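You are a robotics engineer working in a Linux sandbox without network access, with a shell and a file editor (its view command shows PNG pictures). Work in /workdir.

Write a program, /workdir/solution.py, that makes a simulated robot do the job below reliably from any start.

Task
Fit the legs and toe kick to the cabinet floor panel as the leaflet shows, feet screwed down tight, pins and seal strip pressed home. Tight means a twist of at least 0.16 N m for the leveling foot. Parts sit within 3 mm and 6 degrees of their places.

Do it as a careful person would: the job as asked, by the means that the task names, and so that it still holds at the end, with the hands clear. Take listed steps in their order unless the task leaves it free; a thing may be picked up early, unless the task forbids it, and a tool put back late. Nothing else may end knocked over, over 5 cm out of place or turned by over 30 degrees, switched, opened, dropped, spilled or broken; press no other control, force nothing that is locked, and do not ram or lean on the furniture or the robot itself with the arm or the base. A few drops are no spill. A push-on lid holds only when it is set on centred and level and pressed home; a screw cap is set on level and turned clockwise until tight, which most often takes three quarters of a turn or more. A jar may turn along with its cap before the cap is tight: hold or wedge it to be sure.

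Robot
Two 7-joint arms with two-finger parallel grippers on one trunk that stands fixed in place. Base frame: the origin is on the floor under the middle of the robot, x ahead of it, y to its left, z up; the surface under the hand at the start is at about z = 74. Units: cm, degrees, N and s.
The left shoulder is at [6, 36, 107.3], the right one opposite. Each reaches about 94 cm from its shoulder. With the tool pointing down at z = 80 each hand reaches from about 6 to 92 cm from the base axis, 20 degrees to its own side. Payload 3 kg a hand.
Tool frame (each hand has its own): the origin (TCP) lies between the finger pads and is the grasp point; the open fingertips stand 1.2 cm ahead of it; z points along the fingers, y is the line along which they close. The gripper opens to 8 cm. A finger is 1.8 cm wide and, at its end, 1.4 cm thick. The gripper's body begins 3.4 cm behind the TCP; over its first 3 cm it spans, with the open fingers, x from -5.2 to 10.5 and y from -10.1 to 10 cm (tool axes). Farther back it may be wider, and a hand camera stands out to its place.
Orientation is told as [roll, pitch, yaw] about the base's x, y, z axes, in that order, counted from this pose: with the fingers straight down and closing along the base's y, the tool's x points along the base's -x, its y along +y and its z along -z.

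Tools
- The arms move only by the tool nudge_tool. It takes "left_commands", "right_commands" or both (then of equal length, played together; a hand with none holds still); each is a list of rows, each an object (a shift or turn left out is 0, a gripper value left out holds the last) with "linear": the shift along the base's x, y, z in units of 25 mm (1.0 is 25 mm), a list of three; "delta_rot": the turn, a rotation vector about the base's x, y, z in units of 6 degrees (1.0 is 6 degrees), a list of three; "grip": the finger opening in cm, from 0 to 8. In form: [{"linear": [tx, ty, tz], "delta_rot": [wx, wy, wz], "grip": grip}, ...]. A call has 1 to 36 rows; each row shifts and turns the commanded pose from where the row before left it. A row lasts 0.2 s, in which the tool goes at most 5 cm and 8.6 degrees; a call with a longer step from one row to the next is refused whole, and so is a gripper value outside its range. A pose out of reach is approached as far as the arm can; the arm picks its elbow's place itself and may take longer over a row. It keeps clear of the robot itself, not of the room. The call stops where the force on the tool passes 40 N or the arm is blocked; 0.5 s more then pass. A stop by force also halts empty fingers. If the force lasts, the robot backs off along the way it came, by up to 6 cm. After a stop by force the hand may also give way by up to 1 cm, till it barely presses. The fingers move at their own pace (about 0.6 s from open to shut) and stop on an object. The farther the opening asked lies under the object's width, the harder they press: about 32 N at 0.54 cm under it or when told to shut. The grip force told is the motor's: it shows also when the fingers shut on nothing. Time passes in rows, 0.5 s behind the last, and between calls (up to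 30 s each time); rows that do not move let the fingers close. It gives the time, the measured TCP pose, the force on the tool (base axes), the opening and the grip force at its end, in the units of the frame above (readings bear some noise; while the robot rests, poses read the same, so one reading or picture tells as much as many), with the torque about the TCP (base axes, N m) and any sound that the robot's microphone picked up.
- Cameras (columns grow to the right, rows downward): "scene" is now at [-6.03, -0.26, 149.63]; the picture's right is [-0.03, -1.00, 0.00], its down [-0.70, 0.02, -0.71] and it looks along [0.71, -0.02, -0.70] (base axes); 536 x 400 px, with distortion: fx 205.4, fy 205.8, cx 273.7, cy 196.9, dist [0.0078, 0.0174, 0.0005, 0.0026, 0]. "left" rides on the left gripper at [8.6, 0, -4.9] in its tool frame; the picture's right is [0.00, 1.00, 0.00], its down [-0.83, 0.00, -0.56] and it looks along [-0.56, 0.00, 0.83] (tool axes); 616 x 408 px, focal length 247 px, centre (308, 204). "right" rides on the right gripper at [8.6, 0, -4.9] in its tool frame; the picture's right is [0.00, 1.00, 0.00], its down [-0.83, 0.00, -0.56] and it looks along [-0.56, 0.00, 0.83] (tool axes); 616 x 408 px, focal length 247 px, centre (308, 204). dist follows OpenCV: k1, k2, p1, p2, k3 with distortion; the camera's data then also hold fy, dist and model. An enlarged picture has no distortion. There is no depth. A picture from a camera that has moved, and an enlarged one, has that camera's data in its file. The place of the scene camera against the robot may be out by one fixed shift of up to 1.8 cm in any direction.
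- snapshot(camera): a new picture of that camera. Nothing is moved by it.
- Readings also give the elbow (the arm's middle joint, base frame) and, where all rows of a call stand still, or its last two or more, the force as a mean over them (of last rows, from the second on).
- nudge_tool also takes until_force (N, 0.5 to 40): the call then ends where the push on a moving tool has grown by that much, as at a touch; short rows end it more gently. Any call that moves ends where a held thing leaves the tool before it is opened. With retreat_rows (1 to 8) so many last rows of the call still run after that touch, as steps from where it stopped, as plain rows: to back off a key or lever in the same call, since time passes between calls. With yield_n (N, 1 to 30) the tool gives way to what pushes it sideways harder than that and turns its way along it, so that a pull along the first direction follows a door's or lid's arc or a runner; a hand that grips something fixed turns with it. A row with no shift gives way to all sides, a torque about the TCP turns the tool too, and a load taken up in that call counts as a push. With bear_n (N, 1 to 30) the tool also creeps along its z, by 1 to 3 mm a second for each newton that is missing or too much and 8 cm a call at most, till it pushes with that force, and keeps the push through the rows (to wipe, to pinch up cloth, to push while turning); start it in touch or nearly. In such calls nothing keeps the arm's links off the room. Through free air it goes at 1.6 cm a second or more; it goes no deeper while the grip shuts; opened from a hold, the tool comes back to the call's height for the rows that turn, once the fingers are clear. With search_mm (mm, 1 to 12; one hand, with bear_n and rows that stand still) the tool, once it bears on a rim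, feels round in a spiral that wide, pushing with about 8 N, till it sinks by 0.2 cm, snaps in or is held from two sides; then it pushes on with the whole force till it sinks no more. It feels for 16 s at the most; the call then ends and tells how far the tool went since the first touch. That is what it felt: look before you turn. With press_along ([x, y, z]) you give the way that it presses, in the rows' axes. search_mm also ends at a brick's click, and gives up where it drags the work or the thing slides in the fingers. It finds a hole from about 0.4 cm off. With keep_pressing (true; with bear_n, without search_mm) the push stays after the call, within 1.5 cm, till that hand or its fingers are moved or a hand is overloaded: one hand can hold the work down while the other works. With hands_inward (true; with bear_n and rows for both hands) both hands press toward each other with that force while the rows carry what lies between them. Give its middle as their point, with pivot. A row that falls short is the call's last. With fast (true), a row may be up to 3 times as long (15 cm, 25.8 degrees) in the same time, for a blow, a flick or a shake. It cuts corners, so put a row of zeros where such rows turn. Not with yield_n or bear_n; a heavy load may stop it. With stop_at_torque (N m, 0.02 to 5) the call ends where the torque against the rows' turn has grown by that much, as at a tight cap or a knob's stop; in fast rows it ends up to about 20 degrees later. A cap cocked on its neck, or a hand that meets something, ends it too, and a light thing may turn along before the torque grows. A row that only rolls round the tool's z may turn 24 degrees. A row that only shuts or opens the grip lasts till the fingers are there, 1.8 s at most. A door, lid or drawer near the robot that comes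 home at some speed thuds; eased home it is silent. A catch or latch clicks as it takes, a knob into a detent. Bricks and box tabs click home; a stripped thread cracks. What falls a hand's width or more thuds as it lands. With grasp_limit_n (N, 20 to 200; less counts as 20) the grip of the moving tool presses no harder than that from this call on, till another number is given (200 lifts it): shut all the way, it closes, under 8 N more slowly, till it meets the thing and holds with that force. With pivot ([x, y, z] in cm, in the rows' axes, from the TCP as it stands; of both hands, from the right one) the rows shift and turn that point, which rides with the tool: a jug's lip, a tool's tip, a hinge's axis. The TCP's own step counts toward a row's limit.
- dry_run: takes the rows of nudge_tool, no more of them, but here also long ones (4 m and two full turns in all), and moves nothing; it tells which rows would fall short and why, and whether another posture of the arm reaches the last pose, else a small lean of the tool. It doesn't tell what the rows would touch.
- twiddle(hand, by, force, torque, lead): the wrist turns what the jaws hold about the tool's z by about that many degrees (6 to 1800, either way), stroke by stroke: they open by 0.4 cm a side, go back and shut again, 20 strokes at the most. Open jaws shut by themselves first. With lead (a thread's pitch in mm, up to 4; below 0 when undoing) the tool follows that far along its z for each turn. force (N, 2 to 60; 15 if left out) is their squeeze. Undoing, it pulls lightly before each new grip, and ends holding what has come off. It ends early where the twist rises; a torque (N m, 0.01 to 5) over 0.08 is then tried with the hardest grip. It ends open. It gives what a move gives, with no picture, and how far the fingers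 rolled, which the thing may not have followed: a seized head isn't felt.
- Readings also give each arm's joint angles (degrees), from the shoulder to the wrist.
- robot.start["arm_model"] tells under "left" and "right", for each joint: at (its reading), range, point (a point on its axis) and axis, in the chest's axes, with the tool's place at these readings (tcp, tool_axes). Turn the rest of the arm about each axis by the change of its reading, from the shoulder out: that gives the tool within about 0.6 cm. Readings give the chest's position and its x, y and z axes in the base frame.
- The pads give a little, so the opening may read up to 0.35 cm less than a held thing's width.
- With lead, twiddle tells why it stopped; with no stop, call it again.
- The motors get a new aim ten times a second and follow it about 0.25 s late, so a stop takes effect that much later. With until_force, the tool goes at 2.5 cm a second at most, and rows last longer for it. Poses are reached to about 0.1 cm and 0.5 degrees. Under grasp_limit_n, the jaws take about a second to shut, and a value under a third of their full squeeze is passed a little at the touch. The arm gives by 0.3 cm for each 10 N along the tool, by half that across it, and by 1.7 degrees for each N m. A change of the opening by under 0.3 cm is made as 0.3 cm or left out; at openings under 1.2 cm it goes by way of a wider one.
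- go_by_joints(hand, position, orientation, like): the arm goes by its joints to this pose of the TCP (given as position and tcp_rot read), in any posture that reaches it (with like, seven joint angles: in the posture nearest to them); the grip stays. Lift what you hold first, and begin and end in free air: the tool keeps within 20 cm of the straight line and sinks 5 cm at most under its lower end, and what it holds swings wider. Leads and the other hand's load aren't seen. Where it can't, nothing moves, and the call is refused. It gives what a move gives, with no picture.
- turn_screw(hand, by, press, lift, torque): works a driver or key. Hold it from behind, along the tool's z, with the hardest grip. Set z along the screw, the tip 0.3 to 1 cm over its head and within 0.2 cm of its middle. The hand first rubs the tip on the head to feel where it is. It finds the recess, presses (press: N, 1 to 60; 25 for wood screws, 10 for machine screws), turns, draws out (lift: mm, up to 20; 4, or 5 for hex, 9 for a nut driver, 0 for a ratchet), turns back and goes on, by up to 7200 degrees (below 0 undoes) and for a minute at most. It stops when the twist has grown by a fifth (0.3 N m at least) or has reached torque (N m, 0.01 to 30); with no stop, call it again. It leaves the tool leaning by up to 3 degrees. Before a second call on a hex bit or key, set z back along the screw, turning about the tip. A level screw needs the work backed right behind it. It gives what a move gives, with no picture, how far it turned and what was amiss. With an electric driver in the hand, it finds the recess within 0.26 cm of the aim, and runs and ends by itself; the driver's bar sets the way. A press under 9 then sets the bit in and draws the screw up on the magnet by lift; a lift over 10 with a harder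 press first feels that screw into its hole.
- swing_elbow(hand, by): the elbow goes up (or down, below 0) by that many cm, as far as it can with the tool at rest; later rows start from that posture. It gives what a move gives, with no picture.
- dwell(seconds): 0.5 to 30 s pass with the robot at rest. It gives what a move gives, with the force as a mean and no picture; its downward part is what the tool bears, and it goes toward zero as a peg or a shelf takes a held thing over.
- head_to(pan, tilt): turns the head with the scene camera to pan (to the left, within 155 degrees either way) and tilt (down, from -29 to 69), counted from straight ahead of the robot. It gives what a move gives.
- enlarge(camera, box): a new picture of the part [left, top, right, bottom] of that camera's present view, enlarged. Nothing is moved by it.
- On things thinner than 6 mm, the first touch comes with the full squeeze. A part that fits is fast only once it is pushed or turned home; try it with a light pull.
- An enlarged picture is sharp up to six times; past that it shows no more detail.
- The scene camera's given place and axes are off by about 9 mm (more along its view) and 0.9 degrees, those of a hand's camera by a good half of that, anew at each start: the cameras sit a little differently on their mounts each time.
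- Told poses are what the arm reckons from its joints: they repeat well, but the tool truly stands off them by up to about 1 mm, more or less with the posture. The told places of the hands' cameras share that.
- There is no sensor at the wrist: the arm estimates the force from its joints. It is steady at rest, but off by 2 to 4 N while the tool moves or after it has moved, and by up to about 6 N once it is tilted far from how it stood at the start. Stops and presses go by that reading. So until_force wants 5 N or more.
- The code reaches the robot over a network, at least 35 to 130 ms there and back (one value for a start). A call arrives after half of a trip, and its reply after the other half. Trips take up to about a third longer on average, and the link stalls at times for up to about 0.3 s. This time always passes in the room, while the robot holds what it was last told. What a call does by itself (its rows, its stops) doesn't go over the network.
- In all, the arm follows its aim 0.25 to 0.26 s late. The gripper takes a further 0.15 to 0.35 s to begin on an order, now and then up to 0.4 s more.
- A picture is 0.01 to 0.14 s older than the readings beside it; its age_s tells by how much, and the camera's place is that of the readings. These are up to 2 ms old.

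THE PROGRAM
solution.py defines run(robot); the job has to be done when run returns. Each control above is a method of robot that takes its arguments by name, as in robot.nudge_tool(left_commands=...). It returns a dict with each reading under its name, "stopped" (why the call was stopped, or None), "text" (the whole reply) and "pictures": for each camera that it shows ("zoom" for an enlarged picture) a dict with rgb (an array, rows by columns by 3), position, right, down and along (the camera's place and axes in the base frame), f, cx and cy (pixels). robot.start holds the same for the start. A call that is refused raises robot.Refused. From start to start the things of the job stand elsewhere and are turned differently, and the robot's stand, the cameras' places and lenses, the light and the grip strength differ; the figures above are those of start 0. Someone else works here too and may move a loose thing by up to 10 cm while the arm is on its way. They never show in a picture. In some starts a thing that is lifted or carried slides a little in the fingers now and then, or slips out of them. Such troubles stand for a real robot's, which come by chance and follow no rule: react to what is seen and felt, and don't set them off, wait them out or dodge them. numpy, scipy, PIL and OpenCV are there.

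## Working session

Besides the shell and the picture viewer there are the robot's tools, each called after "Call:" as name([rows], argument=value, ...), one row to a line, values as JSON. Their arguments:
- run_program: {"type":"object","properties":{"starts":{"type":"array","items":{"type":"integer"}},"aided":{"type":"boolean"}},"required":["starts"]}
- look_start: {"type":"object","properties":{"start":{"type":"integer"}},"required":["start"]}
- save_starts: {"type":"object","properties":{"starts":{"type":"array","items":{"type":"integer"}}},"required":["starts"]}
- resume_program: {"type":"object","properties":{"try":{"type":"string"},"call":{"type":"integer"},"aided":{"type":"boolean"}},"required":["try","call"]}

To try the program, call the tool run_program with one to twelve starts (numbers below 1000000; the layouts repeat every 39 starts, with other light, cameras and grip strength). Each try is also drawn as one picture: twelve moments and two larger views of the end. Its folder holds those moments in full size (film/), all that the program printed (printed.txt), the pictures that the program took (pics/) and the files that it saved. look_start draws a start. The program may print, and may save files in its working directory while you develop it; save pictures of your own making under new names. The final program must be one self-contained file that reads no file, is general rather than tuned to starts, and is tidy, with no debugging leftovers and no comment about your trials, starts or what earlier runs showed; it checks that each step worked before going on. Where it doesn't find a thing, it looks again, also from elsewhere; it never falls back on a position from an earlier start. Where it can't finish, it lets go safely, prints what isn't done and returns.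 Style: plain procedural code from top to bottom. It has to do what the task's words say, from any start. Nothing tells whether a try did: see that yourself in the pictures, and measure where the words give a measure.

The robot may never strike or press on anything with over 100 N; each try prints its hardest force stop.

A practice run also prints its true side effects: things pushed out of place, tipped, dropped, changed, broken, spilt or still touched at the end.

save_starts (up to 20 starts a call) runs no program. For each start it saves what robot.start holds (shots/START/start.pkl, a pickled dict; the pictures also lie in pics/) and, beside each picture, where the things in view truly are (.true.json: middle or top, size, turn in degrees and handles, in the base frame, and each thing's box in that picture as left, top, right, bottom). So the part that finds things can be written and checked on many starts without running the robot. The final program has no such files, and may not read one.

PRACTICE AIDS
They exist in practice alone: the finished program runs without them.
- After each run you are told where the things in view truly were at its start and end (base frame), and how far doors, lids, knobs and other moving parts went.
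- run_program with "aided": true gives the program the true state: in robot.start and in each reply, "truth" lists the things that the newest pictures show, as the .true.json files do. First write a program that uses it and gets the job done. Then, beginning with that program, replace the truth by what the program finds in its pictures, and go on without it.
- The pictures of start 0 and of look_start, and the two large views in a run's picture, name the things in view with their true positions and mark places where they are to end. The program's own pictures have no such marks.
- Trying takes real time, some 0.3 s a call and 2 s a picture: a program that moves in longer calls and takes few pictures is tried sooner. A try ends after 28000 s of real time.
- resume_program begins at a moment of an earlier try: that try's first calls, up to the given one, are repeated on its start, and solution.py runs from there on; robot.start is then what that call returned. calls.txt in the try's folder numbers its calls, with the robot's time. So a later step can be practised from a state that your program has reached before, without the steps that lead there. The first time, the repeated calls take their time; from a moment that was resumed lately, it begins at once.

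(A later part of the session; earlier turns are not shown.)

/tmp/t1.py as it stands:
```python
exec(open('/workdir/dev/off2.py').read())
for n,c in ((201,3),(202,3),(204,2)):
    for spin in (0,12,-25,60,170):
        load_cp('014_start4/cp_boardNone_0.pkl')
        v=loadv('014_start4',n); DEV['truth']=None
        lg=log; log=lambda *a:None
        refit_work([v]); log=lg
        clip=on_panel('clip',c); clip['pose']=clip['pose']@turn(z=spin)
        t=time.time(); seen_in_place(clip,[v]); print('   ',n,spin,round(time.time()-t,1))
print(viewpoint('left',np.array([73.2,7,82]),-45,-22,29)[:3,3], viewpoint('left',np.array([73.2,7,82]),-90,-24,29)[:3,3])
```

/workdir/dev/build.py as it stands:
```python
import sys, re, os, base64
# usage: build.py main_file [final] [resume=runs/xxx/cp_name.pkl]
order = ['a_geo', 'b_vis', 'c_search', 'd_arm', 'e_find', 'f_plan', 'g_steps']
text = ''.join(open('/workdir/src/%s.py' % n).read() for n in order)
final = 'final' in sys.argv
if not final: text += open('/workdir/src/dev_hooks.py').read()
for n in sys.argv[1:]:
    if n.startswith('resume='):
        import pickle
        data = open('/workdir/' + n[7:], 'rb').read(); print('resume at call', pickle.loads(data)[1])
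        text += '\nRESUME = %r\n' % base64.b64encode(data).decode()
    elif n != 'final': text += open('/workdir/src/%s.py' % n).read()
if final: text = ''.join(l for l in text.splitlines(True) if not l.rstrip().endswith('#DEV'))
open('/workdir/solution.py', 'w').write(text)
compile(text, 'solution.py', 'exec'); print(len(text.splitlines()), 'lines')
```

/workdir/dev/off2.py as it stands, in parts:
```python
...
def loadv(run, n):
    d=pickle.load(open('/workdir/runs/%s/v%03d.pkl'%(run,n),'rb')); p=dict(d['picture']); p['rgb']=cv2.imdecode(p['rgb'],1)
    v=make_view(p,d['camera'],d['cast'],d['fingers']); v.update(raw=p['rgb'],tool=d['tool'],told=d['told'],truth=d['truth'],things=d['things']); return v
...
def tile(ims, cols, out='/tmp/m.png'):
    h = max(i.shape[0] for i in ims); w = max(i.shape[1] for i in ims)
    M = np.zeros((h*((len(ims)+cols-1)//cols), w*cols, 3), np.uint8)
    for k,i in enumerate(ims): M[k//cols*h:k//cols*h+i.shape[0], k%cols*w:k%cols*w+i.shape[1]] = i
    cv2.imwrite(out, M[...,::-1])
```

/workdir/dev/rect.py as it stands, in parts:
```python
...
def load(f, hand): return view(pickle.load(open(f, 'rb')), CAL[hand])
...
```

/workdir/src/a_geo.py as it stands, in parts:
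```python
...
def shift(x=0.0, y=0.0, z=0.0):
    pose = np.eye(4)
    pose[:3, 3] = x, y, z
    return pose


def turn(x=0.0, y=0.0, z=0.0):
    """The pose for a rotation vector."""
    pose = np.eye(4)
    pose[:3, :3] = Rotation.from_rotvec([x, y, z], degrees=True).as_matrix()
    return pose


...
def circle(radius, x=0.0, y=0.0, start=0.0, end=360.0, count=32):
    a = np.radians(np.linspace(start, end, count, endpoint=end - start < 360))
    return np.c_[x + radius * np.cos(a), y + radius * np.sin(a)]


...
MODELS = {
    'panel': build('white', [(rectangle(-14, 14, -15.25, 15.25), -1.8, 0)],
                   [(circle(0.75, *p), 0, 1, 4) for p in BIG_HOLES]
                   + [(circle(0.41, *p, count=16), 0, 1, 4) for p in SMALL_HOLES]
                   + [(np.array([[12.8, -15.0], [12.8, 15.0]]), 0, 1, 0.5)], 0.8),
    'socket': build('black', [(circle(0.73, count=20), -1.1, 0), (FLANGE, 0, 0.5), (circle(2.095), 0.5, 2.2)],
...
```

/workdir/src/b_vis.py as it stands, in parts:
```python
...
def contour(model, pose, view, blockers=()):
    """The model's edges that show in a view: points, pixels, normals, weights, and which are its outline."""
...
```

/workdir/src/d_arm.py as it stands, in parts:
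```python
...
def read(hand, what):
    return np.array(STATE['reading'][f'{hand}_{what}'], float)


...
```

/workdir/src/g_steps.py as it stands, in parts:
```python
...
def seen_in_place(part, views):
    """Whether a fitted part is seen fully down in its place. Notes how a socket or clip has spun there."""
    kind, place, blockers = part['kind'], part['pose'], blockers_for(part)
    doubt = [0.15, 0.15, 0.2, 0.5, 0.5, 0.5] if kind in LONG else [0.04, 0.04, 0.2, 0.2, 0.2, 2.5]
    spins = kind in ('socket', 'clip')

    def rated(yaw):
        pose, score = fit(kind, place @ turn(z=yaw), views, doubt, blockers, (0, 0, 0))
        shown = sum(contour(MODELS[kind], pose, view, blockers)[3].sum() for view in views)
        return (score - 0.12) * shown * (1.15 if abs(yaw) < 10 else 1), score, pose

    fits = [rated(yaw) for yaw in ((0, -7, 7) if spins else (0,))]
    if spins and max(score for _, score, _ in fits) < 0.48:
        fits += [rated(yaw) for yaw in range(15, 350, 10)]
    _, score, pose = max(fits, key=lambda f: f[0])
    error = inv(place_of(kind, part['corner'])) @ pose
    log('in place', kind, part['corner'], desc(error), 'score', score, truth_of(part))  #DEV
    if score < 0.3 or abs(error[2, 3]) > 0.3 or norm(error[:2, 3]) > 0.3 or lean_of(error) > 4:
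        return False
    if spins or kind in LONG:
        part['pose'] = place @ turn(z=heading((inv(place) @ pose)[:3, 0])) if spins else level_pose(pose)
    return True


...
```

```bash
cd /workdir && python3 - <<'E'
p='src/g_steps.py'; s=open(p).read()
s=s.replace("    if spins and max(score for _, score, _ in fits) < 0.48:\n","    if kind == 'clip' or spins and max(score for _, score, _ in fits) < 0.48:\n")
s=s.replace("abs(error[2, 3]) > 0.3 or","abs(error[2, 3]) > 0.38 or")
open(p,'w').write(s)
E
python3 /tmp/t1.py | grep "in place"; python3 dev/build.py h_main x_end resume=runs/012_start4/cp_board2.pkl
```

```text
[0 0] in place clip 3 [-0.   -0.04  0.18] yaw -1.8 lean 0.2 score 0.471 None
[0 0] in place clip 3 [-0.   -0.04  0.18] yaw -1.9 lean 0.2 score 0.47 None
[0 0] in place clip 3 [-0.   -0.04  0.18] yaw -1.8 lean 0.2 score 0.471 None
[0 0] in place clip 3 [-0.   -0.03  0.18] yaw -2.1 lean 0.2 score 0.466 None
[0 0] in place clip 3 [-0.   -0.03  0.18] yaw -2.1 lean 0.2 score 0.466 None
[0 0] in place clip 3 [-0.01 -0.02  0.25] yaw 1.5 lean 0.1 score 0.462 None
[0 0] in place clip 3 [-0.01 -0.02  0.25] yaw 1.4 lean 0.1 score 0.46 None
[0 0] in place clip 3 [-0.01 -0.02  0.26] yaw 1.1 lean 0.1 score 0.46 None
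[0 0] in place clip 3 [-0.01 -0.02  0.25] yaw 1.4 lean 0.1 score 0.46 None
[0 0] in place clip 3 [-0.01 -0.02  0.25] yaw 1.4 lean 0.1 score 0.46 None
[0 0] in place clip 2 [-0.   -0.07  0.18] yaw -3.1 lean 0.1 score 0.524 None
[0 0] in place clip 2 [-0.01 -0.02  0.1 ] yaw 7.2 lean 0.1 score 0.49 None
[0 0] in place clip 2 [-0.   -0.07  0.18] yaw -3.1 lean 0.1 score 0.524 None
[0 0] in place clip 2 [-0.01 -0.07  0.19] yaw -3.4 lean 0.1 score 0.52 None
[0 0] in place clip 2 [-0.01 -0.07  0.19] yaw -3.4 lean 0.1 score 0.52 None
resume at call 366
1591 lines
```

Call:
resume_program(try="012_start4", call=366, aided=true)

```text
start 4: the program ran to its end; ended at 1263 s after 105 calls; force stops 0; side effects: none; picture: runs/015_start4/film.png
truly, at the start (base frame, cm): cabinet floor panel middle [72.8, 0.5, 74.9], turned -89.0 degrees; leg socket middle [59.7, 37.5, 77.1], turned -96.0 degrees; cabinet leg middle [89.2, 29.4, 77.6], turned -98.0 degrees; leg socket middle [58.5, 26.0, 77.1], turned -96.0 degrees; cabinet leg middle [82.1, 33.1, 77.6], turned -65.0 degrees; leg socket middle [67.7, 36.6, 77.1], turned -96.0 degrees; cabinet leg middle [93.5, 23.4, 77.6], turned -50.0 degrees; leg socket middle [66.4, 25.1, 77.1], turned -96.0 degrees; cabinet leg middle [82.7, 26.1, 77.6], turned -88.0 degrees; toe kick clip middle [79.5, -34.3, 75.7], turned -115.0 degrees; toe kick clip middle [77.7, -43.2, 75.7], turned -87.0 degrees; toe kick board middle [68.8, -22.7, 78.7], turned 1.0 degrees; locking pin middle [74.9, 37.9, 76.3], turned -96.0 degrees; leveling foot middle [58.5, -35.7, 76.3], turned -85.0 degrees; locking pin middle [74.3, 32.5, 76.3], turned -96.0 degrees; leveling foot middle [59.2, -43.9, 76.3], turned -85.0 degrees
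truly, at the end (base frame, cm): cabinet floor panel middle [62.4, 0.2, 74.9], turned -89.0 degrees; leg socket middle [53.0, -10.0, 76.3], turned 89.0 degrees; cabinet leg middle [53.0, -11.2, 79.9], turned 179.0 degrees; leg socket middle [52.8, 10.1, 76.3], turned -91.0 degrees; cabinet leg middle [69.7, 11.4, 79.9], turned -91.0 degrees; leg socket middle [70.0, -9.8, 76.3], turned 89.0 degrees; cabinet leg middle [52.8, 11.2, 79.9], turned -92.0 degrees; leg socket middle [69.7, 10.3, 76.3], turned -90.0 degrees; cabinet leg middle [70.0, -11.0, 79.9], turned -91.0 degrees; toe kick clip middle [70.3, 11.4, 79.7], turned -89.0 degrees; toe kick clip middle [70.6, -11.0, 79.7], turned -89.0 degrees; toe kick board middle [73.7, 0.3, 79.9], turned -90.0 degrees; locking pin middle [70.0, -7.4, 76.0], turned -130.0 degrees; leveling foot middle [69.7, 11.4, 83.2], turned 88.0 degrees; locking pin middle [69.8, 7.8, 76.0], turned -141.0 degrees; leveling foot middle [70.0, -11.0, 83.2], turned 127.0 degrees
the right hand did not get where it was sent (None)
the seal is not where it was
the right hand did not get where it was sent (None)
the right hand did not get where it was sent (None)
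the right hand did not get where it was sent (None)
the right hand did not get where it was sent (None)
the right hand did not get where it was sent (None)
the right hand did not get where it was sent (None)
Not done: seal
```

```bash
cd /workdir && cat runs/015_start4/log.txt | cut -c1-200 | head -150
```

```text
[366 1070] CHECKPOINT boardNone_0 call 366
[367 1073]     . r 9  [ 72.63 -11.76  92.02] [ 0. 10. 80.] F [-4.2 -0.8 -0.3] g 7.97 0.1 
[368 1073]     view 201 right 247.0
[368 1073] refit work by [ 0.273  0.176 -0.141] [-0.   0.  -0.1] score 0.475 1
[368 1073] in place clip 3 [-0.01 -0.03  0.16] yaw -2.5 lean 0.2 score 0.46 ('toe kick clip', [70.6, -11.0, 79.7], -91.0, 0, [78.0, 81.4])
[369 1077]     . r 9  [67.96  7.44 92.04] [-0.1  9.9 80. ] F [-1.8 -2.7 -0.4] g 7.97 0.0 
[370 1077]     view 202 right 247.0
[370 1077] refit work by [-0.151 -0.013 -0.041] [-0.  -0.   0.1] score 0.573 1
[370 1077] in place clip 2 [ 0.   -0.07  0.18] yaw -3.5 lean 0.1 score 0.519 ('toe kick clip', [70.5, 11.4, 79.7], -92.0, 0, [78.0, 81.4])
[371 1081]     . r 16  [71.04  9.64 92.  ] [-2.7  2.9 33.4] F [-0.9 -1.4  0. ] g 7.48 0.1 {'right hand out of reach, approached as far as the arm can': 'row 9 (row 9: the arm is stretched; short by 0.
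[372 1082]     . r 7  [71.1   9.77 91.18] [-2.9  2.3 28.9] F [-2.6 -2.2 -0.2] g 7.48 0.0 {'right hand out of reach, approached as far as the arm can': 'row 2 (row 2: the arm is stretched; short by 1.0
[373 1083]     . r 6  [71.49 10.   90.03] [-2.3  1.2 21.6] F [-1.9 -1.   2.3] g 7.48 0.0 {'right hand out of reach, approached as far as the arm can': 'row 2 (row 2: the arm is stretched; short by 0.6
[373 1083] TROUBLE the right hand did not get where it was sent (None)
[374 1084]     . r 1  [71.45  9.96 91.95] [-2.3  0.9 21.7] F [-1.9 -1.3 -1.5] g 7.48 0.1 
[374 1084] CHECKPOINT boardNone_1 call 374
[375 1087]     . r 12  [ 72.91 -11.68  91.94] [ 0.4 10.5 80.1] F [-1.9  0.3  1.1] g 7.97 0.1 
[376 1087]     view 203 right 247.0
[376 1087] refit work by [ 0.157 -0.006  0.042] [-0.  -0.  -0.1] score 0.502 1
[376 1087] in place clip 3 [-0.01 -0.05  0.19] yaw -2.2 lean 0.1 score 0.427 ('toe kick clip', [70.6, -11.0, 79.7], -91.0, 0, [78.0, 81.4])
[377 1091]     . r 8  [67.84  7.2  91.88] [ 0.   9.9 79.8] F [-1.8 -2.7 -0.8] g 7.97 0.1 
[378 1091]     view 204 right 247.0
[378 1091] refit work by [-0.109  0.062  0.022] [-0.  -0.   0.1] score 0.601 1
[378 1091] in place clip 2 [-0.   -0.08  0.19] yaw -2.8 lean 0.2 score 0.508 ('toe kick clip', [70.5, 11.4, 79.7], -92.0, 0, [78.0, 81.4])
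[378 1091] choose board right cost 0.406 [ 68.9 -22.4  82.  180.9  -0.2  -0.    0. ] [74.1  0.3 83.2 90.2 -0.1 -0.   0. ] open 3.0
[379 1097]     . r 18  [ 69.03 -22.34  86.6 ] [   0.    -0.1 -179.2] F [-0.4 -0.6  1.8] g 3.02 0.1 
[380 1097]     view 205 right 247.0
[380 1097] refit board by [-0.095 -0.025 -0.038] [-0.  -0.  -0.3] score 0.764
[381 1099]     . r 4 {'until_force': 12} [ 68.76 -22.4   83.48] [   0.    -0.1 -179.2] F [-1.2 -0.1 -0.5] g 3.02 0.1 
[382 1100]     . r 4 {'until_force': 10} [ 68.88 -22.38  82.03] [   0.    -0.1 -179.3] F [-1.  -1.2  3.3] g 3.02 0.0 
[383 1102]     . r 1  [ 68.86 -22.51  82.05] [   0.    -0.1 -179.2] F [-1.5 -0.1  2.2] g 1.59 34.0 
[384 1103]     . r 4  [ 68.88 -22.48  84.45] [   0.    -0.1 -179.3] F [-1.3 -1.4 -3.1] g 1.59 33.9 
[385 1108]     . r 24  [74.92  0.22 86.31] [-0.4  0.  90.6] F [-1.3 -1.1 -2.8] g 1.59 34.2 
[386 1112]     . l 13  [63.12 17.29 96.59] [ -0.2 -21.8 -44.7] F [ 0.5 -1.8  2.2] g 8.0 0.1 
[387 1112]     view 206 left 247.0
[388 1115]     . l 11  [73.33 22.22 96.13] [  0.2 -24.  -90.2] F [-0.7 -0.6  1.1] g 8.0 0.0 
[389 1115]     view 207 left 247.0
[389 1115] held board by [ 0.048 -0.026 -0.135] [ 0.6 -0.  -0.8] score 0.602 1
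[389 1115] refit work by [ 0.133 -0.261  0.056] [0.  0.  0.8] score 0.57 1
[390 1117]     . r 2 {'until_force': 8} [74.81  0.23 85.91] [ 0.2  0.  90.6] F [-0.4  1.  -2.5] g 1.59 33.6 
[390 1117] board 0.6 2.6 [0.574 0.042 2.653] [ 0.  -0.2  0.2]
[391 1118]     . r 3 {'until_force': 8} [74.14  0.23 85.73] [ 0.6  0.  90.6] F [ 0.  -1.7 -2.9] g 1.59 33.9 
[391 1118] board -0.15 2.5 [-0.096  0.042  2.473] [0.  0.2 0.2]
[392 1120]     . r 6 {'until_force': 8} [74.1   0.12 84.45] [ 0.6  0.  90.6] F [-1.7 -0.7 -1.1] g 1.59 34.0 
[392 1120] board -0.15 1.2 [-0.136 -0.068  1.193] [0.  0.2 0.2]
[393 1122]     . r 6 {'until_force': 8} [74.19  0.21 83.25] [ 0.5  0.  90.6] F [-0.1  0.2 -0.9] g 1.59 34.7 
[393 1122] board 0 -0.15 [-0.046  0.022 -0.007] [0.  0.1 0.2]
[394 1123]     . r 1  [74.18  0.23 83.15] [ 0.5  0.  90.6] F [-1.1 -0.3  1.2] g 2.49 0.1 
[395 1125]     . r 5  [74.15  0.21 87.63] [ 0.5 -0.1 90.6] F [-0.5 -0.1 -1.4] g 2.49 0.0 
[396 1126]     . r 2  [74.15  0.25 93.64] [ 0.5 -0.1 90.6] F [-0.9 -0.5 -0.9] g 2.49 0.2 
[397 1129]     . l 11  [63.25 17.19 96.73] [ -0.1 -22.1 -44.9] F [-0.6  0.1 -0.1] g 8.0 0.1 
[398 1129]     view 208 left 247.0
[399 1132]     . l 11  [73.33 22.01 96.17] [  0.1 -24.1 -90.2] F [-0.8 -2.   1.2] g 8.0 0.1 
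[400 1132]     view 209 left 247.0
[400 1132] refit work by [-0.078 -0.1   -0.053] [-0.   0.   0.1] score 0.532 1
[400 1132] in place board None [-0.07  0.03  0.01] yaw -0.1 lean 0.1 score 0.692 ('toe kick board', [73.7, 0.3, 79.9], -89.0, 0, [75.8, 84.1])
[400 1132] CHECKPOINT sealNone_0 call 400
[400 1132] choose seal right cost 1.209 [ 72.7 -27.9  75.9  -0.3  -0.4   0.    0. ] [74.1  0.1 85.2 91.   0.4  0.  -0. ] open 3.5
[401 1138]     . l 19  [ 47.97  38.05 103.04] [-0.2 -0.1  0. ] F [ 0.5 -0.3  0.5] g 8.0 0.1 
[402 1142]     . r 20  [ 72.73 -27.85  80.5 ] [-0.4  0.1 -0.6] F [-1.8 -0.3 -0.1] g 3.51 0.1 
[403 1142]     view 210 right 247.0
[403 1142] refit seal by [0.391 0.018 0.037] [ 0. -0.  0.] score 0.078
[403 1142] TROUBLE the seal is not where it was
[404 1144]     . r 6  [ 72.7  -27.93  92.05] [-0.4  0.1 -0.6] F [-2.  -1.6 -2.2] g 3.51 0.1 
[404 1144] CHECKPOINT sealNone_1 call 404
[405 1146]     . r 3  [ 67.27 -27.85  91.72] [0.  0.  0.3] F [-1.3 -1.4 -0.5] g 8.0 0.0 
[406 1146]     view 211 right 247.0
[407 1150]     . r 14  [ 72.01 -30.49  92.48] [ 0.   9.7 74.9] F [-2.  -0.8 -1.3] g 8.0 0.0 
[408 1150]     view 212 right 247.0
[409 1155]     . r 20  [ 69.1  -23.69  91.78] [ -0.1   0.1 -50. ] F [-1.7 -0.3  0.1] g 8.0 0.1 
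[410 1155]     view 213 right 247.0
[410 1155] refit work by [ 0.197  0.26  -0.011] [ 0. -0. -1.] score 0.569 1
[410 1155] search seal 44 [('[ 72.67 -26.88  74.07] yaw 89.5 lean 0.4', np.float64(0.52)), ('[ 72.21 -16.69  73.98] yaw 89.5 lean 1.6', np.float64(0.46)), ('[ 72.69 -26.88  74.07] yaw 89.5 lean 0.4', 
[410 1155] found again seal [ 72.67 -26.88  74.07] yaw 89.5 lean 0.4 0.518 ('toe kick clip', [70.6, -11.0, 79.7], -89.0, 0, [78.0, 81.4])
[410 1155] choose seal right cost 1.175 [ 72.7 -26.9  76.   -0.5  -0.4   0.    0. ] [74.3  0.2 85.2 90.   0.2  0.  -0. ] open 3.5
[411 1170]     . r 15  [ 72.69 -26.87  80.48] [-0.2  0.1 -0.5] F [-0.8  0.3 -0.2] g 3.48 0.1 
[412 1170]     view 214 right 247.0
[412 1170] refit seal by [0.029 0.032 0.095] [ 0.1 -0.   0. ] score 0.406
[413 1172]     . r 3 {'until_force': 12} [ 72.64 -26.85  77.72] [-0.2  0.1 -0.5] F [-1.  -1.2  1.3] g 3.48 0.1 
[414 1174]     . r 4 {'until_force': 10} [ 72.72 -26.86  76.18] [-0.2  0.1 -0.5] F [-1.4  0.1  0.7] g 3.48 0.0 
[415 1175]     . r 1  [ 72.71 -26.86  76.17] [-0.3  0.1 -0.4] F [-1.5  0.3  1. ] g 2.06 34.0 
[416 1176]     . r 4  [ 72.65 -26.87  78.59] [-0.3  0.1 -0.5] F [-1.7 -0.5 -1.6] g 2.06 34.0 
[417 1181]     . r 20  [74.36  0.31 87.08] [-0.2  0.  89.9] F [-1.4  0.1  1.2] g 2.06 34.0 
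[418 1184]     . l 13  [63.43 17.23 96.62] [  0.3 -21.9 -45.2] F [-0.6 -1.1  0.3] g 8.0 0.1 
[419 1184]     view 215 left 247.0
[420 1188]     . l 11  [73.62 21.94 96.1 ] [ -0.1 -24.1 -89.7] F [-0.1 -2.8  2.4] g 8.0 0.1 
[421 1188]     view 216 left 247.0
[421 1188] held seal by [-0.05  -0.053  0.079] [-0.  -0.4 -0.7] score 0.358 2
[421 1188] refit work by [-0.154 -0.231  0.028] [-0.  0.  1.] score 0.559 1
[421 1188] in place board None [-0.1   0.    0.08] yaw -0.1 lean 0.3 score 0.692 ('toe kick board', [73.7, 0.3, 79.9], -89.0, 0, [75.8, 84.1])
[422 1190]     . r 2 {'until_force': 14} [74.01  0.06 86.75] [-0.1  0.  89.9] F [-0.9  0.5  1.1] g 2.06 34.1 
[422 1190] seal 1.4 [-0.062 -0.024  1.318] [ 0.3 -0.  -0.4]
[423 1191]     . r 1 {'until_force': 14} [74.11  0.08 86.59] [-0.1  0.  89.9] F [-2.7 -0.1  0.7] g 2.06 34.0 
[423 1191] seal 1.1 [ 0.038 -0.004  1.158] [ 0.3 -0.  -0.4]
[424 1194]     . r 11 {'until_force': 14} [74.15  0.11 85.39] [-0.1  0.1 89.9] F [-3.1 -2.   7. ] g 2.06 33.9 
[424 1194] seal -0.4 [ 0.078  0.026 -0.042] [ 0.2 -0.  -0.4]
[425 1195]     . r 1  [74.14  0.11 85.37] [-0.1  0.1 89.9] F [-1.5 -2.9  0.7] g 2.96 0.0 
[426 1197]     . r 5  [74.14  0.09 89.6 ] [-0.1  0.1 89.9] F [-1.2 -1.6 -2.1] g 2.96 0.0 
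[427 1198]     . r 1  [74.14  0.1  89.59] [-0.1  0.1 89.9] F [-1.2 -1.5 -2.1] g 0.0 26.1 
[428 1200]     . r 2  [74.13  0.11 88.25] [-0.2 -0.2 91.3] F [-1.4 -1.   0.1] g 0.0 25.9 
[429 1201]     . r 4 {'until_force': 10} [74.11  0.11 86.72] [-0.2 -0.2 91.3] F [-2.3 -1.5  1.5] g 0.0 26.9 
[430 1204]     . r 14 {'until_force': 24} [74.18  0.09 85.76] [-0.3 -0.2 91.3] F [-4.9 -3.5 16.7] g 0.0 25.6 
[430 1204] pressed 24 0.014
[431 1205]     . r 1  [74.04  0.16 87.17] [ 0.2 -0.2 90.8] F [-2.7 -0.7 -0.5] g 0.0 26.4 
[432 1208]     . r 7  [73.91  7.5  88.33] [ 0.1  0.2 90.8] F [-1.1 -1.5 -0.6] g 0.0 26.6 {'right hand out of reach, approached as far as the arm can': 'row 5 (row 5: the arm is stretched; short by 0.9
[433 1209]     . r 4  [73.8   7.57 88.32] [ 0.1  0.3 90.8] F [-2.1 -0.1 -0.3] g 0.0 26.5 {'right hand out of reach, approached as far as the arm can': 'row 1 (row 1: the arm is stretched; short by 0.8
[434 1210]     . r 4  [73.7   7.79 88.28] [ 0.1  0.2 90.8] F [-1.6 -1.7 -1.4] g 0.0 26.1 {'right hand out of reach, approached as far as the arm can': 'row 1 (row 1: the arm is stretched; short by 0.8
[434 1210] TROUBLE the right hand did not get where it was sent (None)
[435 1212]     . r 2  [73.56  7.77 91.98] [ 0.1  0.2 90.8] F [-1.4 -0.7  0.3] g 0.0 26.3 
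[435 1212] CHECKPOINT sealNone_2 call 435
[436 1212]     . r 1  [73.55  7.78 91.99] [ 0.1  0.2 90.8] F [-1.4 -0.7  0.3] g 0.0 26.5 
[437 1215]     . r 7  [74.29  0.13 88.32] [ 0.   0.1 91.3] F [-2.2 -0.6 -0.2] g 0.0 26.4 
[438 1216]     . r 4 {'until_force': 10} [74.08  0.18 86.74] [ 0.   0.1 91.3] F [0.1 0.1 0.6] g 0.0 26.4 
[439 1220]     . r 14 {'until_force': 24} [74.22  0.16 85.8 ] [-0.1  0.  91.3] F [-4.  -3.9 16.6] g 0.0 26.8 
[439 1220] pressed 24 0.054
[440 1220]     . r 1  [74.02  0.03 87.12] [-0.1  0.  90.8] F [-0.2  0.2  1.1] g 0.0 26.1 
[441 1222]     . r 7  [73.89  7.64 88.4 ] [-0.1  0.  90.8] F [-0.8 -2.1  0.5] g 0.0 26.6 {'right hand out of reach, approached as far as the arm can': 'row 5 (row 5: the arm is stretched; short by 0.8
[442 1223]     . r 4  [73.75  7.93 88.34] [-0.1  0.  90.8] F [-1.4 -2.4 -0.2] g 0.0 26.1 {'right hand out of reach, approached as far as the arm can': 'row 1 (row 1: the arm is stretched; short by 0.6
[443 1224]     . r 4  [73.66  8.05 88.24] [ 0.   0.  90.8] F [-1.7 -2.8 -0.2] g 0.0 26.6 {'right hand out of reach, approached as far as the arm can': 'row 1 (row 1: the arm is stretched; short by 0.7
[443 1224] TROUBLE the right hand did not get where it was sent (None)
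[444 1225]     . r 2  [73.53  7.92 92.03] [-0.2 -0.1 90.8] F [-0.8 -1.1 -0.6] g 0.0 26.5 
[444 1225] CHECKPOINT sealNone_3 call 444
[445 1226]     . r 1  [73.53  7.91 92.04] [-0.2 -0.1 90.8] F [-0.7 -1.  -0.6] g 0.0 26.7 
[446 1227]     . r 7  [74.12  4.65 92.03] [ 0.4 -0.1 90.9] F [-1.1  0.6  0. ] g 0.0 26.5 {'right hand out of reach, approached as far as the arm can': 'row 3 (row 3: joint 4 at its end (1 is at the sh
[447 1228]     . r 6  [74.2   4.33 91.72] [ 0.4 -0.1 90.9] F [-1.  -1.   0.2] g 0.0 26.7 {'right hand out of reach, approached as far as the arm can': 'row 1 (row 1: joint 4 at its end (1 is at the sh
[448 1229]     . r 6  [74.35  4.08 91.48] [ 0.4 -0.1 90.9] F [-1.6  0.5 -1.2] g 0.0 26.7 {'right hand out of reach, approached as far as the arm can': 'row 1 (row 1: joint 4 at its end (1 is at the sh
[448 1229] TROUBLE the right hand did not get where it was sent (None)
[449 1230]     . r 1  [74.34  4.1  91.98] [ 0.4  0.  90.9] F [-1.4 -1.3 -2.2] g 0.0 26.6 
[449 1230] CHECKPOINT sealNone_4 call 449
[450 1231]     . r 1  [74.34  4.11 91.97] [ 0.4  0.  90.9] F [-1.2 -1.  -2.2] g 0.0 26.4 
[451 1232]     . r 4  [74.45  3.77 92.01] [ 0.9  0.5 90.9] F [-1.9  0.6  0. ] g 0.0 26.6 {'right hand out of reach, approached as far as the arm can': 'row 1 (row 1: joint 4 at its end (1 is at the sh
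[452 1232]     . r 6  [74.51  3.59 91.84] [ 0.9  0.4 90.9] F [-0.5 -0.6 -1.1] g 0.0 26.6 {'right hand out of reach, approached as far as the arm can': 'row 1 (row 1: joint 4 at its end (1 is at the sh
[453 1233]     . r 6  [74.61  3.38 91.53] [ 0.9  0.4 90.9] F [-1.  -0.2  0.3] g 0.0 26.8 {'right hand out of reach, approached as far as the arm can': 'row 1 (row 1: joint 4 at its end (1 is at the sh
[453 1233] TROUBLE the right hand did not get where it was sent (None)
[454 1234]     . r 1  [74.61  3.39 91.95] [ 0.9  0.5 90.9] F [-0.1 -0.3  0.1] g 0.0 26.4 
[454 1234] CHECKPOINT sealNone_5 call 454
[455 1235]     . r 1  [74.61  3.39 91.95] [ 0.9  0.4 90.9] F [-0.3 -0.4  0.1] g 0.0 26.4 
[456 1236]     . r 3  [74.6   3.17 91.96] [ 0.9  0.4 90.9] F [-0.8 -1.3  0. ] g 0.0 26.7 {'right hand out of reach, approached as far as the arm can': 'row 1 (row 1: joint 4 at its end (1 is at the sh
[457 1237]     . r 5  [74.72  3.01 91.7 ] [ 0.9  0.4 90.9] F [-0.5 -1.   0.5] g 0.0 26.7 {'right hand out of reach, approached as far as the arm can': 'row 1 (row 1: joint 4 at its end (1 is at the sh
[458 1237]     . r 5  [74.78  2.86 91.52] [ 0.8  0.4 90.9] F [-2.3  0.1  2. ] g 0.0 26.9 {'right hand out of reach, approached as far as the arm can': 'row 1 (row 1: joint 4 at its end (1 is at the sh
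[458 1237] TROUBLE the right hand did not get where it was sent (None)
[459 1238]     . r 1  [74.79  2.8  91.97] [ 0.8  0.4 90.9] F [ 0.6 -0.6  0.1] g 0.0 26.5 
[459 1238] CHECKPOINT sealNone_6 call 459
[460 1239]     . r 1  [74.78  2.8  91.94] [ 0.9  0.4 90.9] F [ 0.5 -0.6  0. ] g 0.0 26.3 
[461 1240]     . r 3  [74.82  2.71 91.92] [ 0.9  0.4 90.9] F [ 0.  -2.   0.2] g 0.0 26.7 {'right hand out of reach, approached as far as the arm can': 'row 1 (row 1: joint 4 at its end (1 is at the sh
[462 1241]     . r 5  [74.84  2.57 91.69] [ 1.4  0.4 90.9] F [-1.   0.2 -0.1] g 0.0 26.2 {'right hand out of reach, approached as far as the arm can': 'row 1 (row 1: joint 4 at its end (1 is at the sh
[463 1242]     . r 5  [74.97  2.42 91.42] [ 1.4  0.4 90.9] F [-1.  -1.2  1.6] g 0.0 26.1 {'right hand out of reach, approached as far as the arm can': 'row 1 (row 1: joint 4 at its end (1 is at the sh
[463 1242] TROUBLE the right hand did not get where it was sent (None)
[464 1242]     . r 1  [74.99  2.39 92.08] [ 1.3  0.4 90.9] F [-2.4 -0.8 -0.7] g 0.0 26.3 
[465 1247]     . l 19  [ 47.97  38.06 103.01] [-0.3 -0.2 -0.1] F [ 0.2 -0.7  0.7] g 8.0 0.1 
[466 1248]     . r 16  [74.96  2.2  92.04] [ 1.3  0.9 89.9] F [-1.   0.3 -1. ] g 7.97 0.1 {'right hand out of reach, approached as far as the arm can': 'row 1 (row 1: joint 4 at its end (1 is at the s
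```

View /workdir/runs/015_start4/film.png

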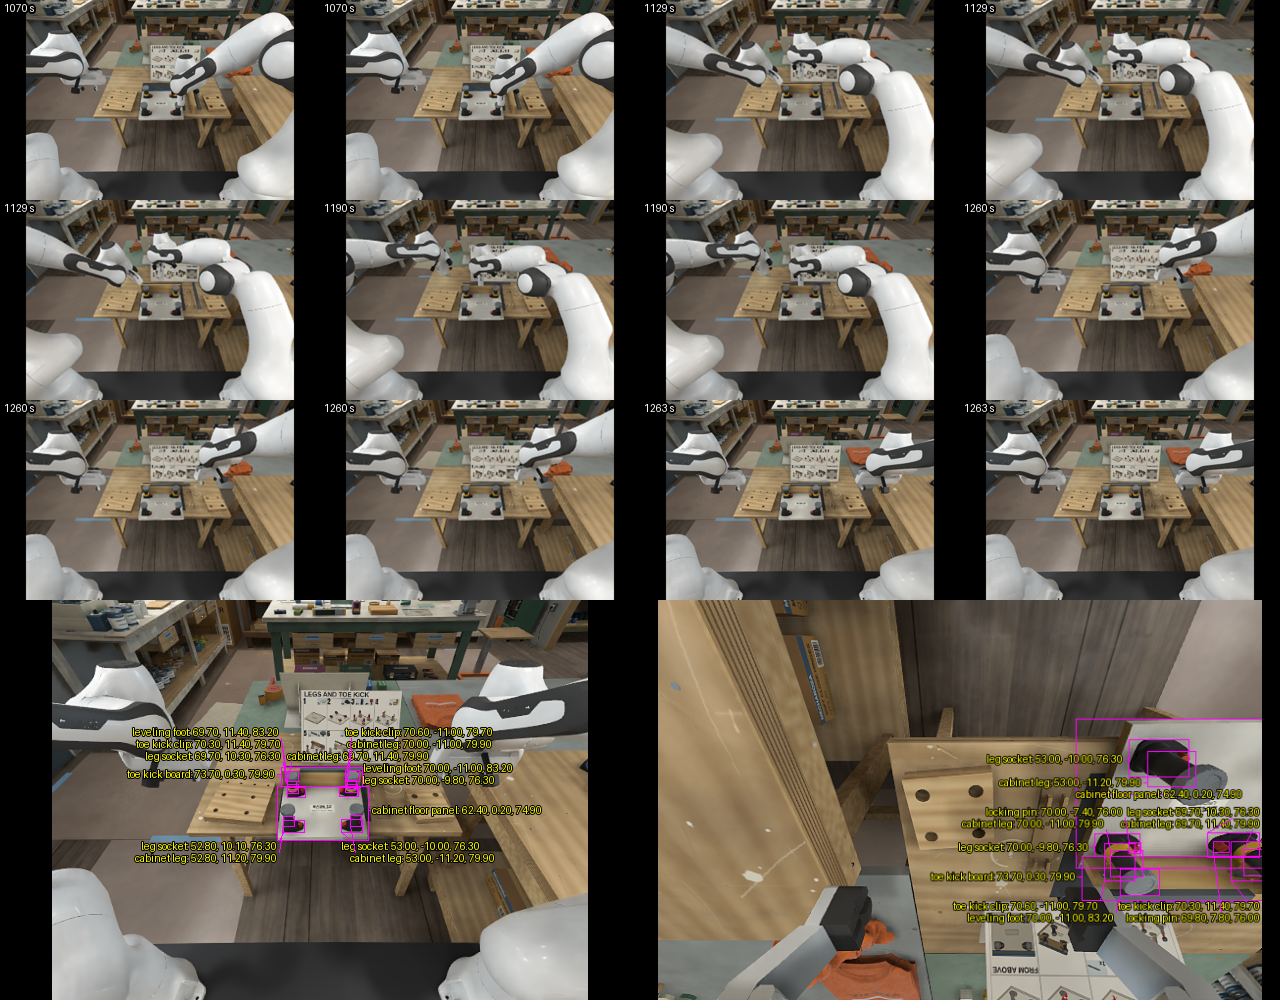

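```bash
cd /workdir && tail -n +150 runs/015_start4/log.txt | cut -c1-420; grep -n "448 1229\|446 1227" runs/015_start4/log.txt | cut -c1-900; cat runs/015_start4/calls.txt | tail -5 | cut -c1-200
```

```text
[466 1248]     . r 16  [74.96  2.2  92.04] [ 1.3  0.9 89.9] F [-1.   0.3 -1. ] g 7.97 0.1 {'right hand out of reach, approached as far as the arm can': 'row 1 (row 1: joint 4 at its end (1 is at the shoulder); short by 0.5 cm and 2.0 degrees)'}
[467 1249]     . r 27  [74.95  2.07 91.9 ] [ 1.3  0.9 89.5] F [-2.5 -0.5  0.2] g 7.97 0.0 {'right hand out of reach, approached as far as the arm can': 'row 1 (row 1: joint 4 at its end (1 is at the shoulder); short by 0.8 cm and 3.0 degrees)'}
[468 1250]     . r 27  [74.96  1.85 91.95] [ 1.8  0.9 88.4] F [-1.9  0.4 -0.8] g 7.97 0.1 {'right hand out of reach, approached as far as the arm can': 'row 1 (row 1: joint 4 at its end (1 is at the shoulder); short by 0.8 cm and 2.0 degrees)'}
[468 1250] dev_end RuntimeError('the right hand did not get where it was sent (None)')
[469 1252]     . r 22  [ 74.91   1.8  101.12] [ 1.5  0.9 88.5] F [-1.5 -1.  -1.5] g 7.97 0.0 {'right hand out of reach, approached as far as the arm can': 'row 5 (row 5: the arm is stretched; short by 1.0 cm and 0.0 degrees)'}
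[470 1260]     . r 36  [ 55.09 -27.29 102.46] [ 0.2  0.6 23.2] F [-0.4  0.1 -0.5] g 7.97 0.2 
[471 1263]     . r 13  [ 47.91 -37.84 103.04] [ 0.  -0.3 -0.3] F [-2.1  0.6 -1.3] g 7.97 0.1 
[471 1263] real 327.066 left [('seal', None)]
123:[446 1227]     . r 7  [74.12  4.65 92.03] [ 0.4 -0.1 90.9] F [-1.1  0.6  0. ] g 0.0 26.5 {'right hand out of reach, approached as far as the arm can': 'row 3 (row 3: joint 4 at its end (1 is at the shoulder); short by 1.8 cm and 0.0 degrees)'}
125:[448 1229]     . r 6  [74.35  4.08 91.48] [ 0.4 -0.1 90.9] F [-1.6  0.5 -1.2] g 0.0 26.7 {'right hand out of reach, approached as far as the arm can': 'row 1 (row 1: joint 4 at its end (1 is at the shoulder); short by 0.5 cm and 0.0 degrees)'}
126:[448 1229] TROUBLE the right hand did not get where it was sent (None)
467 1249.1 s nudge_tool
468 1250.0 s nudge_tool
469 1251.7 s nudge_tool
470 1259.6 s nudge_tool
471 1262.8 s nudge_tool
```

```bash
cd /workdir && cat > /tmp/t1.py <<'E'
exec(open('/workdir/dev/off2.py').read())
ims=[]
for n in (210,214,215,216):
    v=loadv('015_start4',n)
    seal=[t for t in v['things'] if t['kind']=='seal'][0]
    im=v['raw'].copy()
    for P in contour(MODELS['seal'],seal['pose'],v)[1]: cv2.circle(im,tuple(np.rint(P*8).astype(int)),5,(0,255,0),-1,cv2.LINE_AA,3)
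    ims.append(im)
tile(ims,2)
E
python3 /tmp/t1.py
```

```text
(no output)
```

View /tmp/m.png

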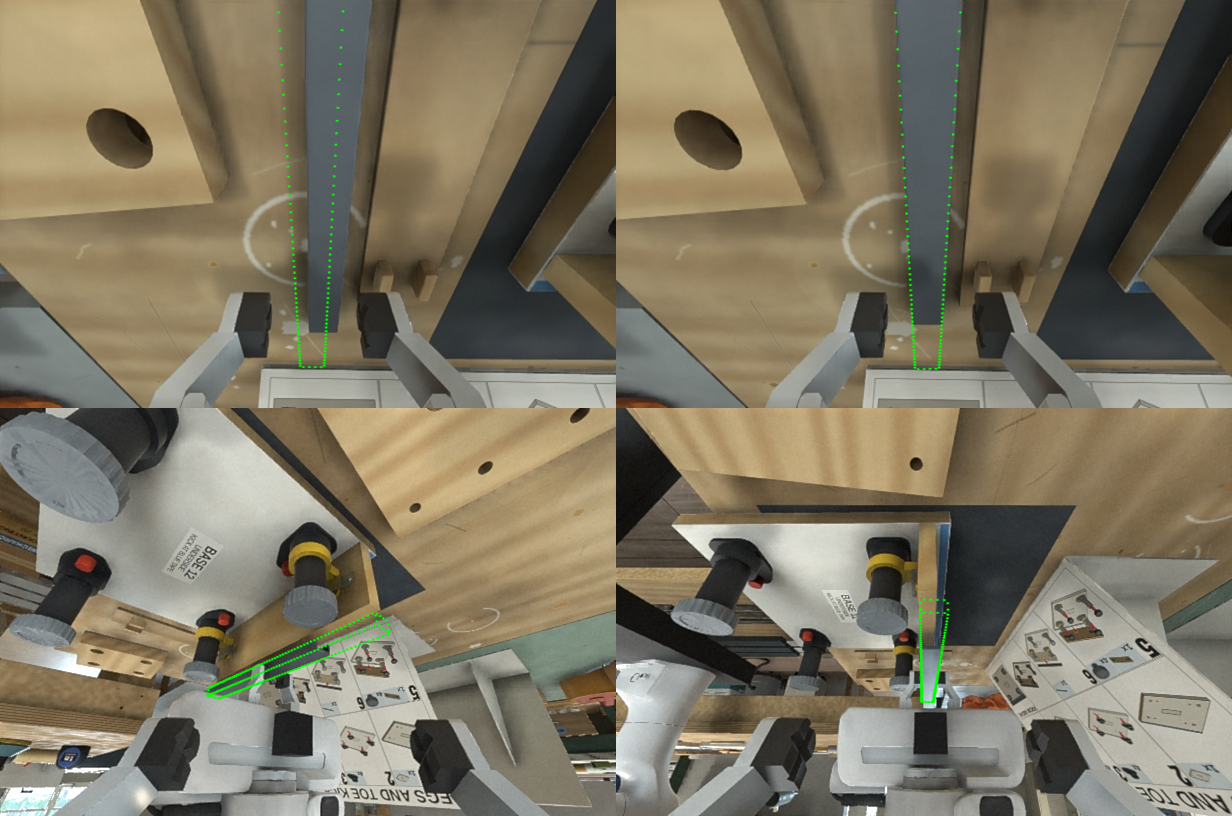

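```bash
cd /workdir && cat > /tmp/t1.py <<'E'
exec(open('/workdir/dev/off2.py').read())
for n in (205,210,214,215,216):
    v=loadv('015_start4',n)
    print(n,[t for t in v['truth'] if 'seal' in t['name'] or 'rest' in t['name']], len(v['truth']))
import json
for s in range(0,20):
    names={}
    for f in glob.glob('/workdir/shots/%d/pics/*.true.json'%s)+glob.glob('/workdir/shots/%d/*.true.json'%s):
        d=json.load(open(f)); d=d if isinstance(d,list) else d.get('things',d)
        for t in d:
            if 'seal' in t['name'] or 'board' in t['name']: names[t['name']]=(t['centre'],t['yaw'],t.get('size'))
    print(s,names)
E
python3 /tmp/t1.py; grep -n "discover seal\|discover board" runs/01[0-2]*/log.txt | cut -c1-150
```

```text
205 [] 16
210 [] 16
214 [] 16
215 [] 16
216 [] 16
0 {'toe kick board': ([72.7, -22.1, 78.7], 0.0, [30.5, 2.4, 8.3])}
1 {'toe kick board': ([70.3, -22.4, 78.7], 3.0, [30.5, 2.4, 8.3])}
2 {'toe kick board': ([71.9, -20.7, 78.7], -4.0, [30.5, 2.4, 8.3])}
3 {'toe kick board': ([70.6, -22.7, 78.7], 1.0, [30.5, 2.4, 8.3])}
4 {'toe kick board': ([68.8, -22.7, 78.7], 1.0, [30.5, 2.4, 8.3])}
5 {'toe kick board': ([73.9, -22.0, 78.7], -5.0, [30.5, 2.4, 8.3])}
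6 {'toe kick board': ([74.4, -22.1, 78.7], -3.0, [30.5, 2.4, 8.3])}
7 {'toe kick board': ([71.4, -21.8, 78.7], 3.0, [30.5, 2.4, 8.3])}
8 {'toe kick board': ([72.1, -20.9, 78.7], 3.0, [30.5, 2.4, 8.3])}
9 {'toe kick board': ([71.2, -22.0, 78.7], -2.0, [30.5, 2.4, 8.3])}
10 {'toe kick board': ([72.7, -22.1, 78.7], 0.0, [30.5, 2.4, 8.3])}
11 {'toe kick board': ([73.2, -22.0, 78.7], -5.0, [30.5, 2.4, 8.3])}
12 {'toe kick board': ([70.2, -20.8, 78.7], 1.0, [30.5, 2.4, 8.3])}
13 {'toe kick board': ([70.1, -21.1, 78.7], 1.0, [30.5, 2.4, 8.3])}
14 {'toe kick board': ([72.0, -22.6, 78.7], 1.0, [30.5, 2.4, 8.3])}
15 {'toe kick board': ([73.6, -22.8, 78.7], 0.0, [30.5, 2.4, 8.3])}
16 {'toe kick board': ([72.7, -22.1, 78.7], 0.0, [30.5, 2.4, 8.3])}
17 {'toe kick board': ([70.0, -22.6, 78.7], 2.0, [30.5, 2.4, 8.3])}
18 {'toe kick board': ([73.2, -22.4, 78.7], -2.0, [30.5, 2.4, 8.3])}
19 {'toe kick board': ([73.3, -22.2, 78.7], -1.0, [30.5, 2.4, 8.3])}
runs/011_start2/log.txt:38:[23 39] discover seal [ 72.5  -27.2   74.13] yaw 93.4 lean 1.3 0.677 60
runs/011_start2/log.txt:39:[23 39] discover board [ 71.76 -20.24  74.53] yaw 86.4 lean 0.6 0.632 60
runs/011_start4/log.txt:38:[23 41] discover seal [ 72.85 -27.83  74.11] yaw 89.8 lean 0.6 0.714 60
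runs/011_start4/log.txt:39:[23 41] discover board [ 68.89 -22.26  74.56] yaw 91.2 lean 0.6 0.512 60
runs/012_start2/log.txt:38:[23 39] discover seal [ 72.51 -27.18  74.16] yaw 93.3 lean 0.5 0.696 60
runs/012_start2/log.txt:39:[23 39] discover board [ 71.72 -20.35  74.7 ] yaw 86.3 lean 0.2 0.643 60
runs/012_start4/log.txt:38:[23 41] discover seal [ 72.69 -27.9   74.24] yaw 89.7 lean 0.6 0.723 60
runs/012_start4/log.txt:39:[23 41] discover board [ 68.91 -22.43  74.75] yaw 90.9 lean 0.2 0.606 60
runs/012_start5/log.txt:38:[23 40] discover seal [ 72.82 -27.76  73.88] yaw 89.4 lean 0.5 0.546 51
runs/012_start5/log.txt:39:[23 40] discover board [ 74.26 -21.6   74.45] yaw 84.4 lean 0.4 0.625 60
```

```bash
cd /workdir && cat > /tmp/t1.py <<'E'
exec(open('/workdir/dev/off2.py').read())
print(sorted({t['name'] for n in range(201,217) for t in loadv('015_start4',n)['truth']}))
P0=shift(72.69,-27.9,74)@turn(z=89.7)
ims=[]
for run,n in (('012_start4',9),('012_start4',10),('015_start4',205),('015_start4',211),('015_start4',212),('015_start4',213)):
    v=loadv(run,n)
    im=v['raw'].copy()
    for P in contour(MODELS['seal'],P0,v)[1]: cv2.circle(im,tuple(np.rint(P*8).astype(int)),5,(0,255,0),-1,cv2.LINE_AA,3)
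    ims.append(im)
tile(ims,2)
E
python3 /tmp/t1.py
```

```text
['cabinet floor panel', 'cabinet leg', 'leg socket', 'leveling foot', 'locking pin', 'toe kick board', 'toe kick clip']
```

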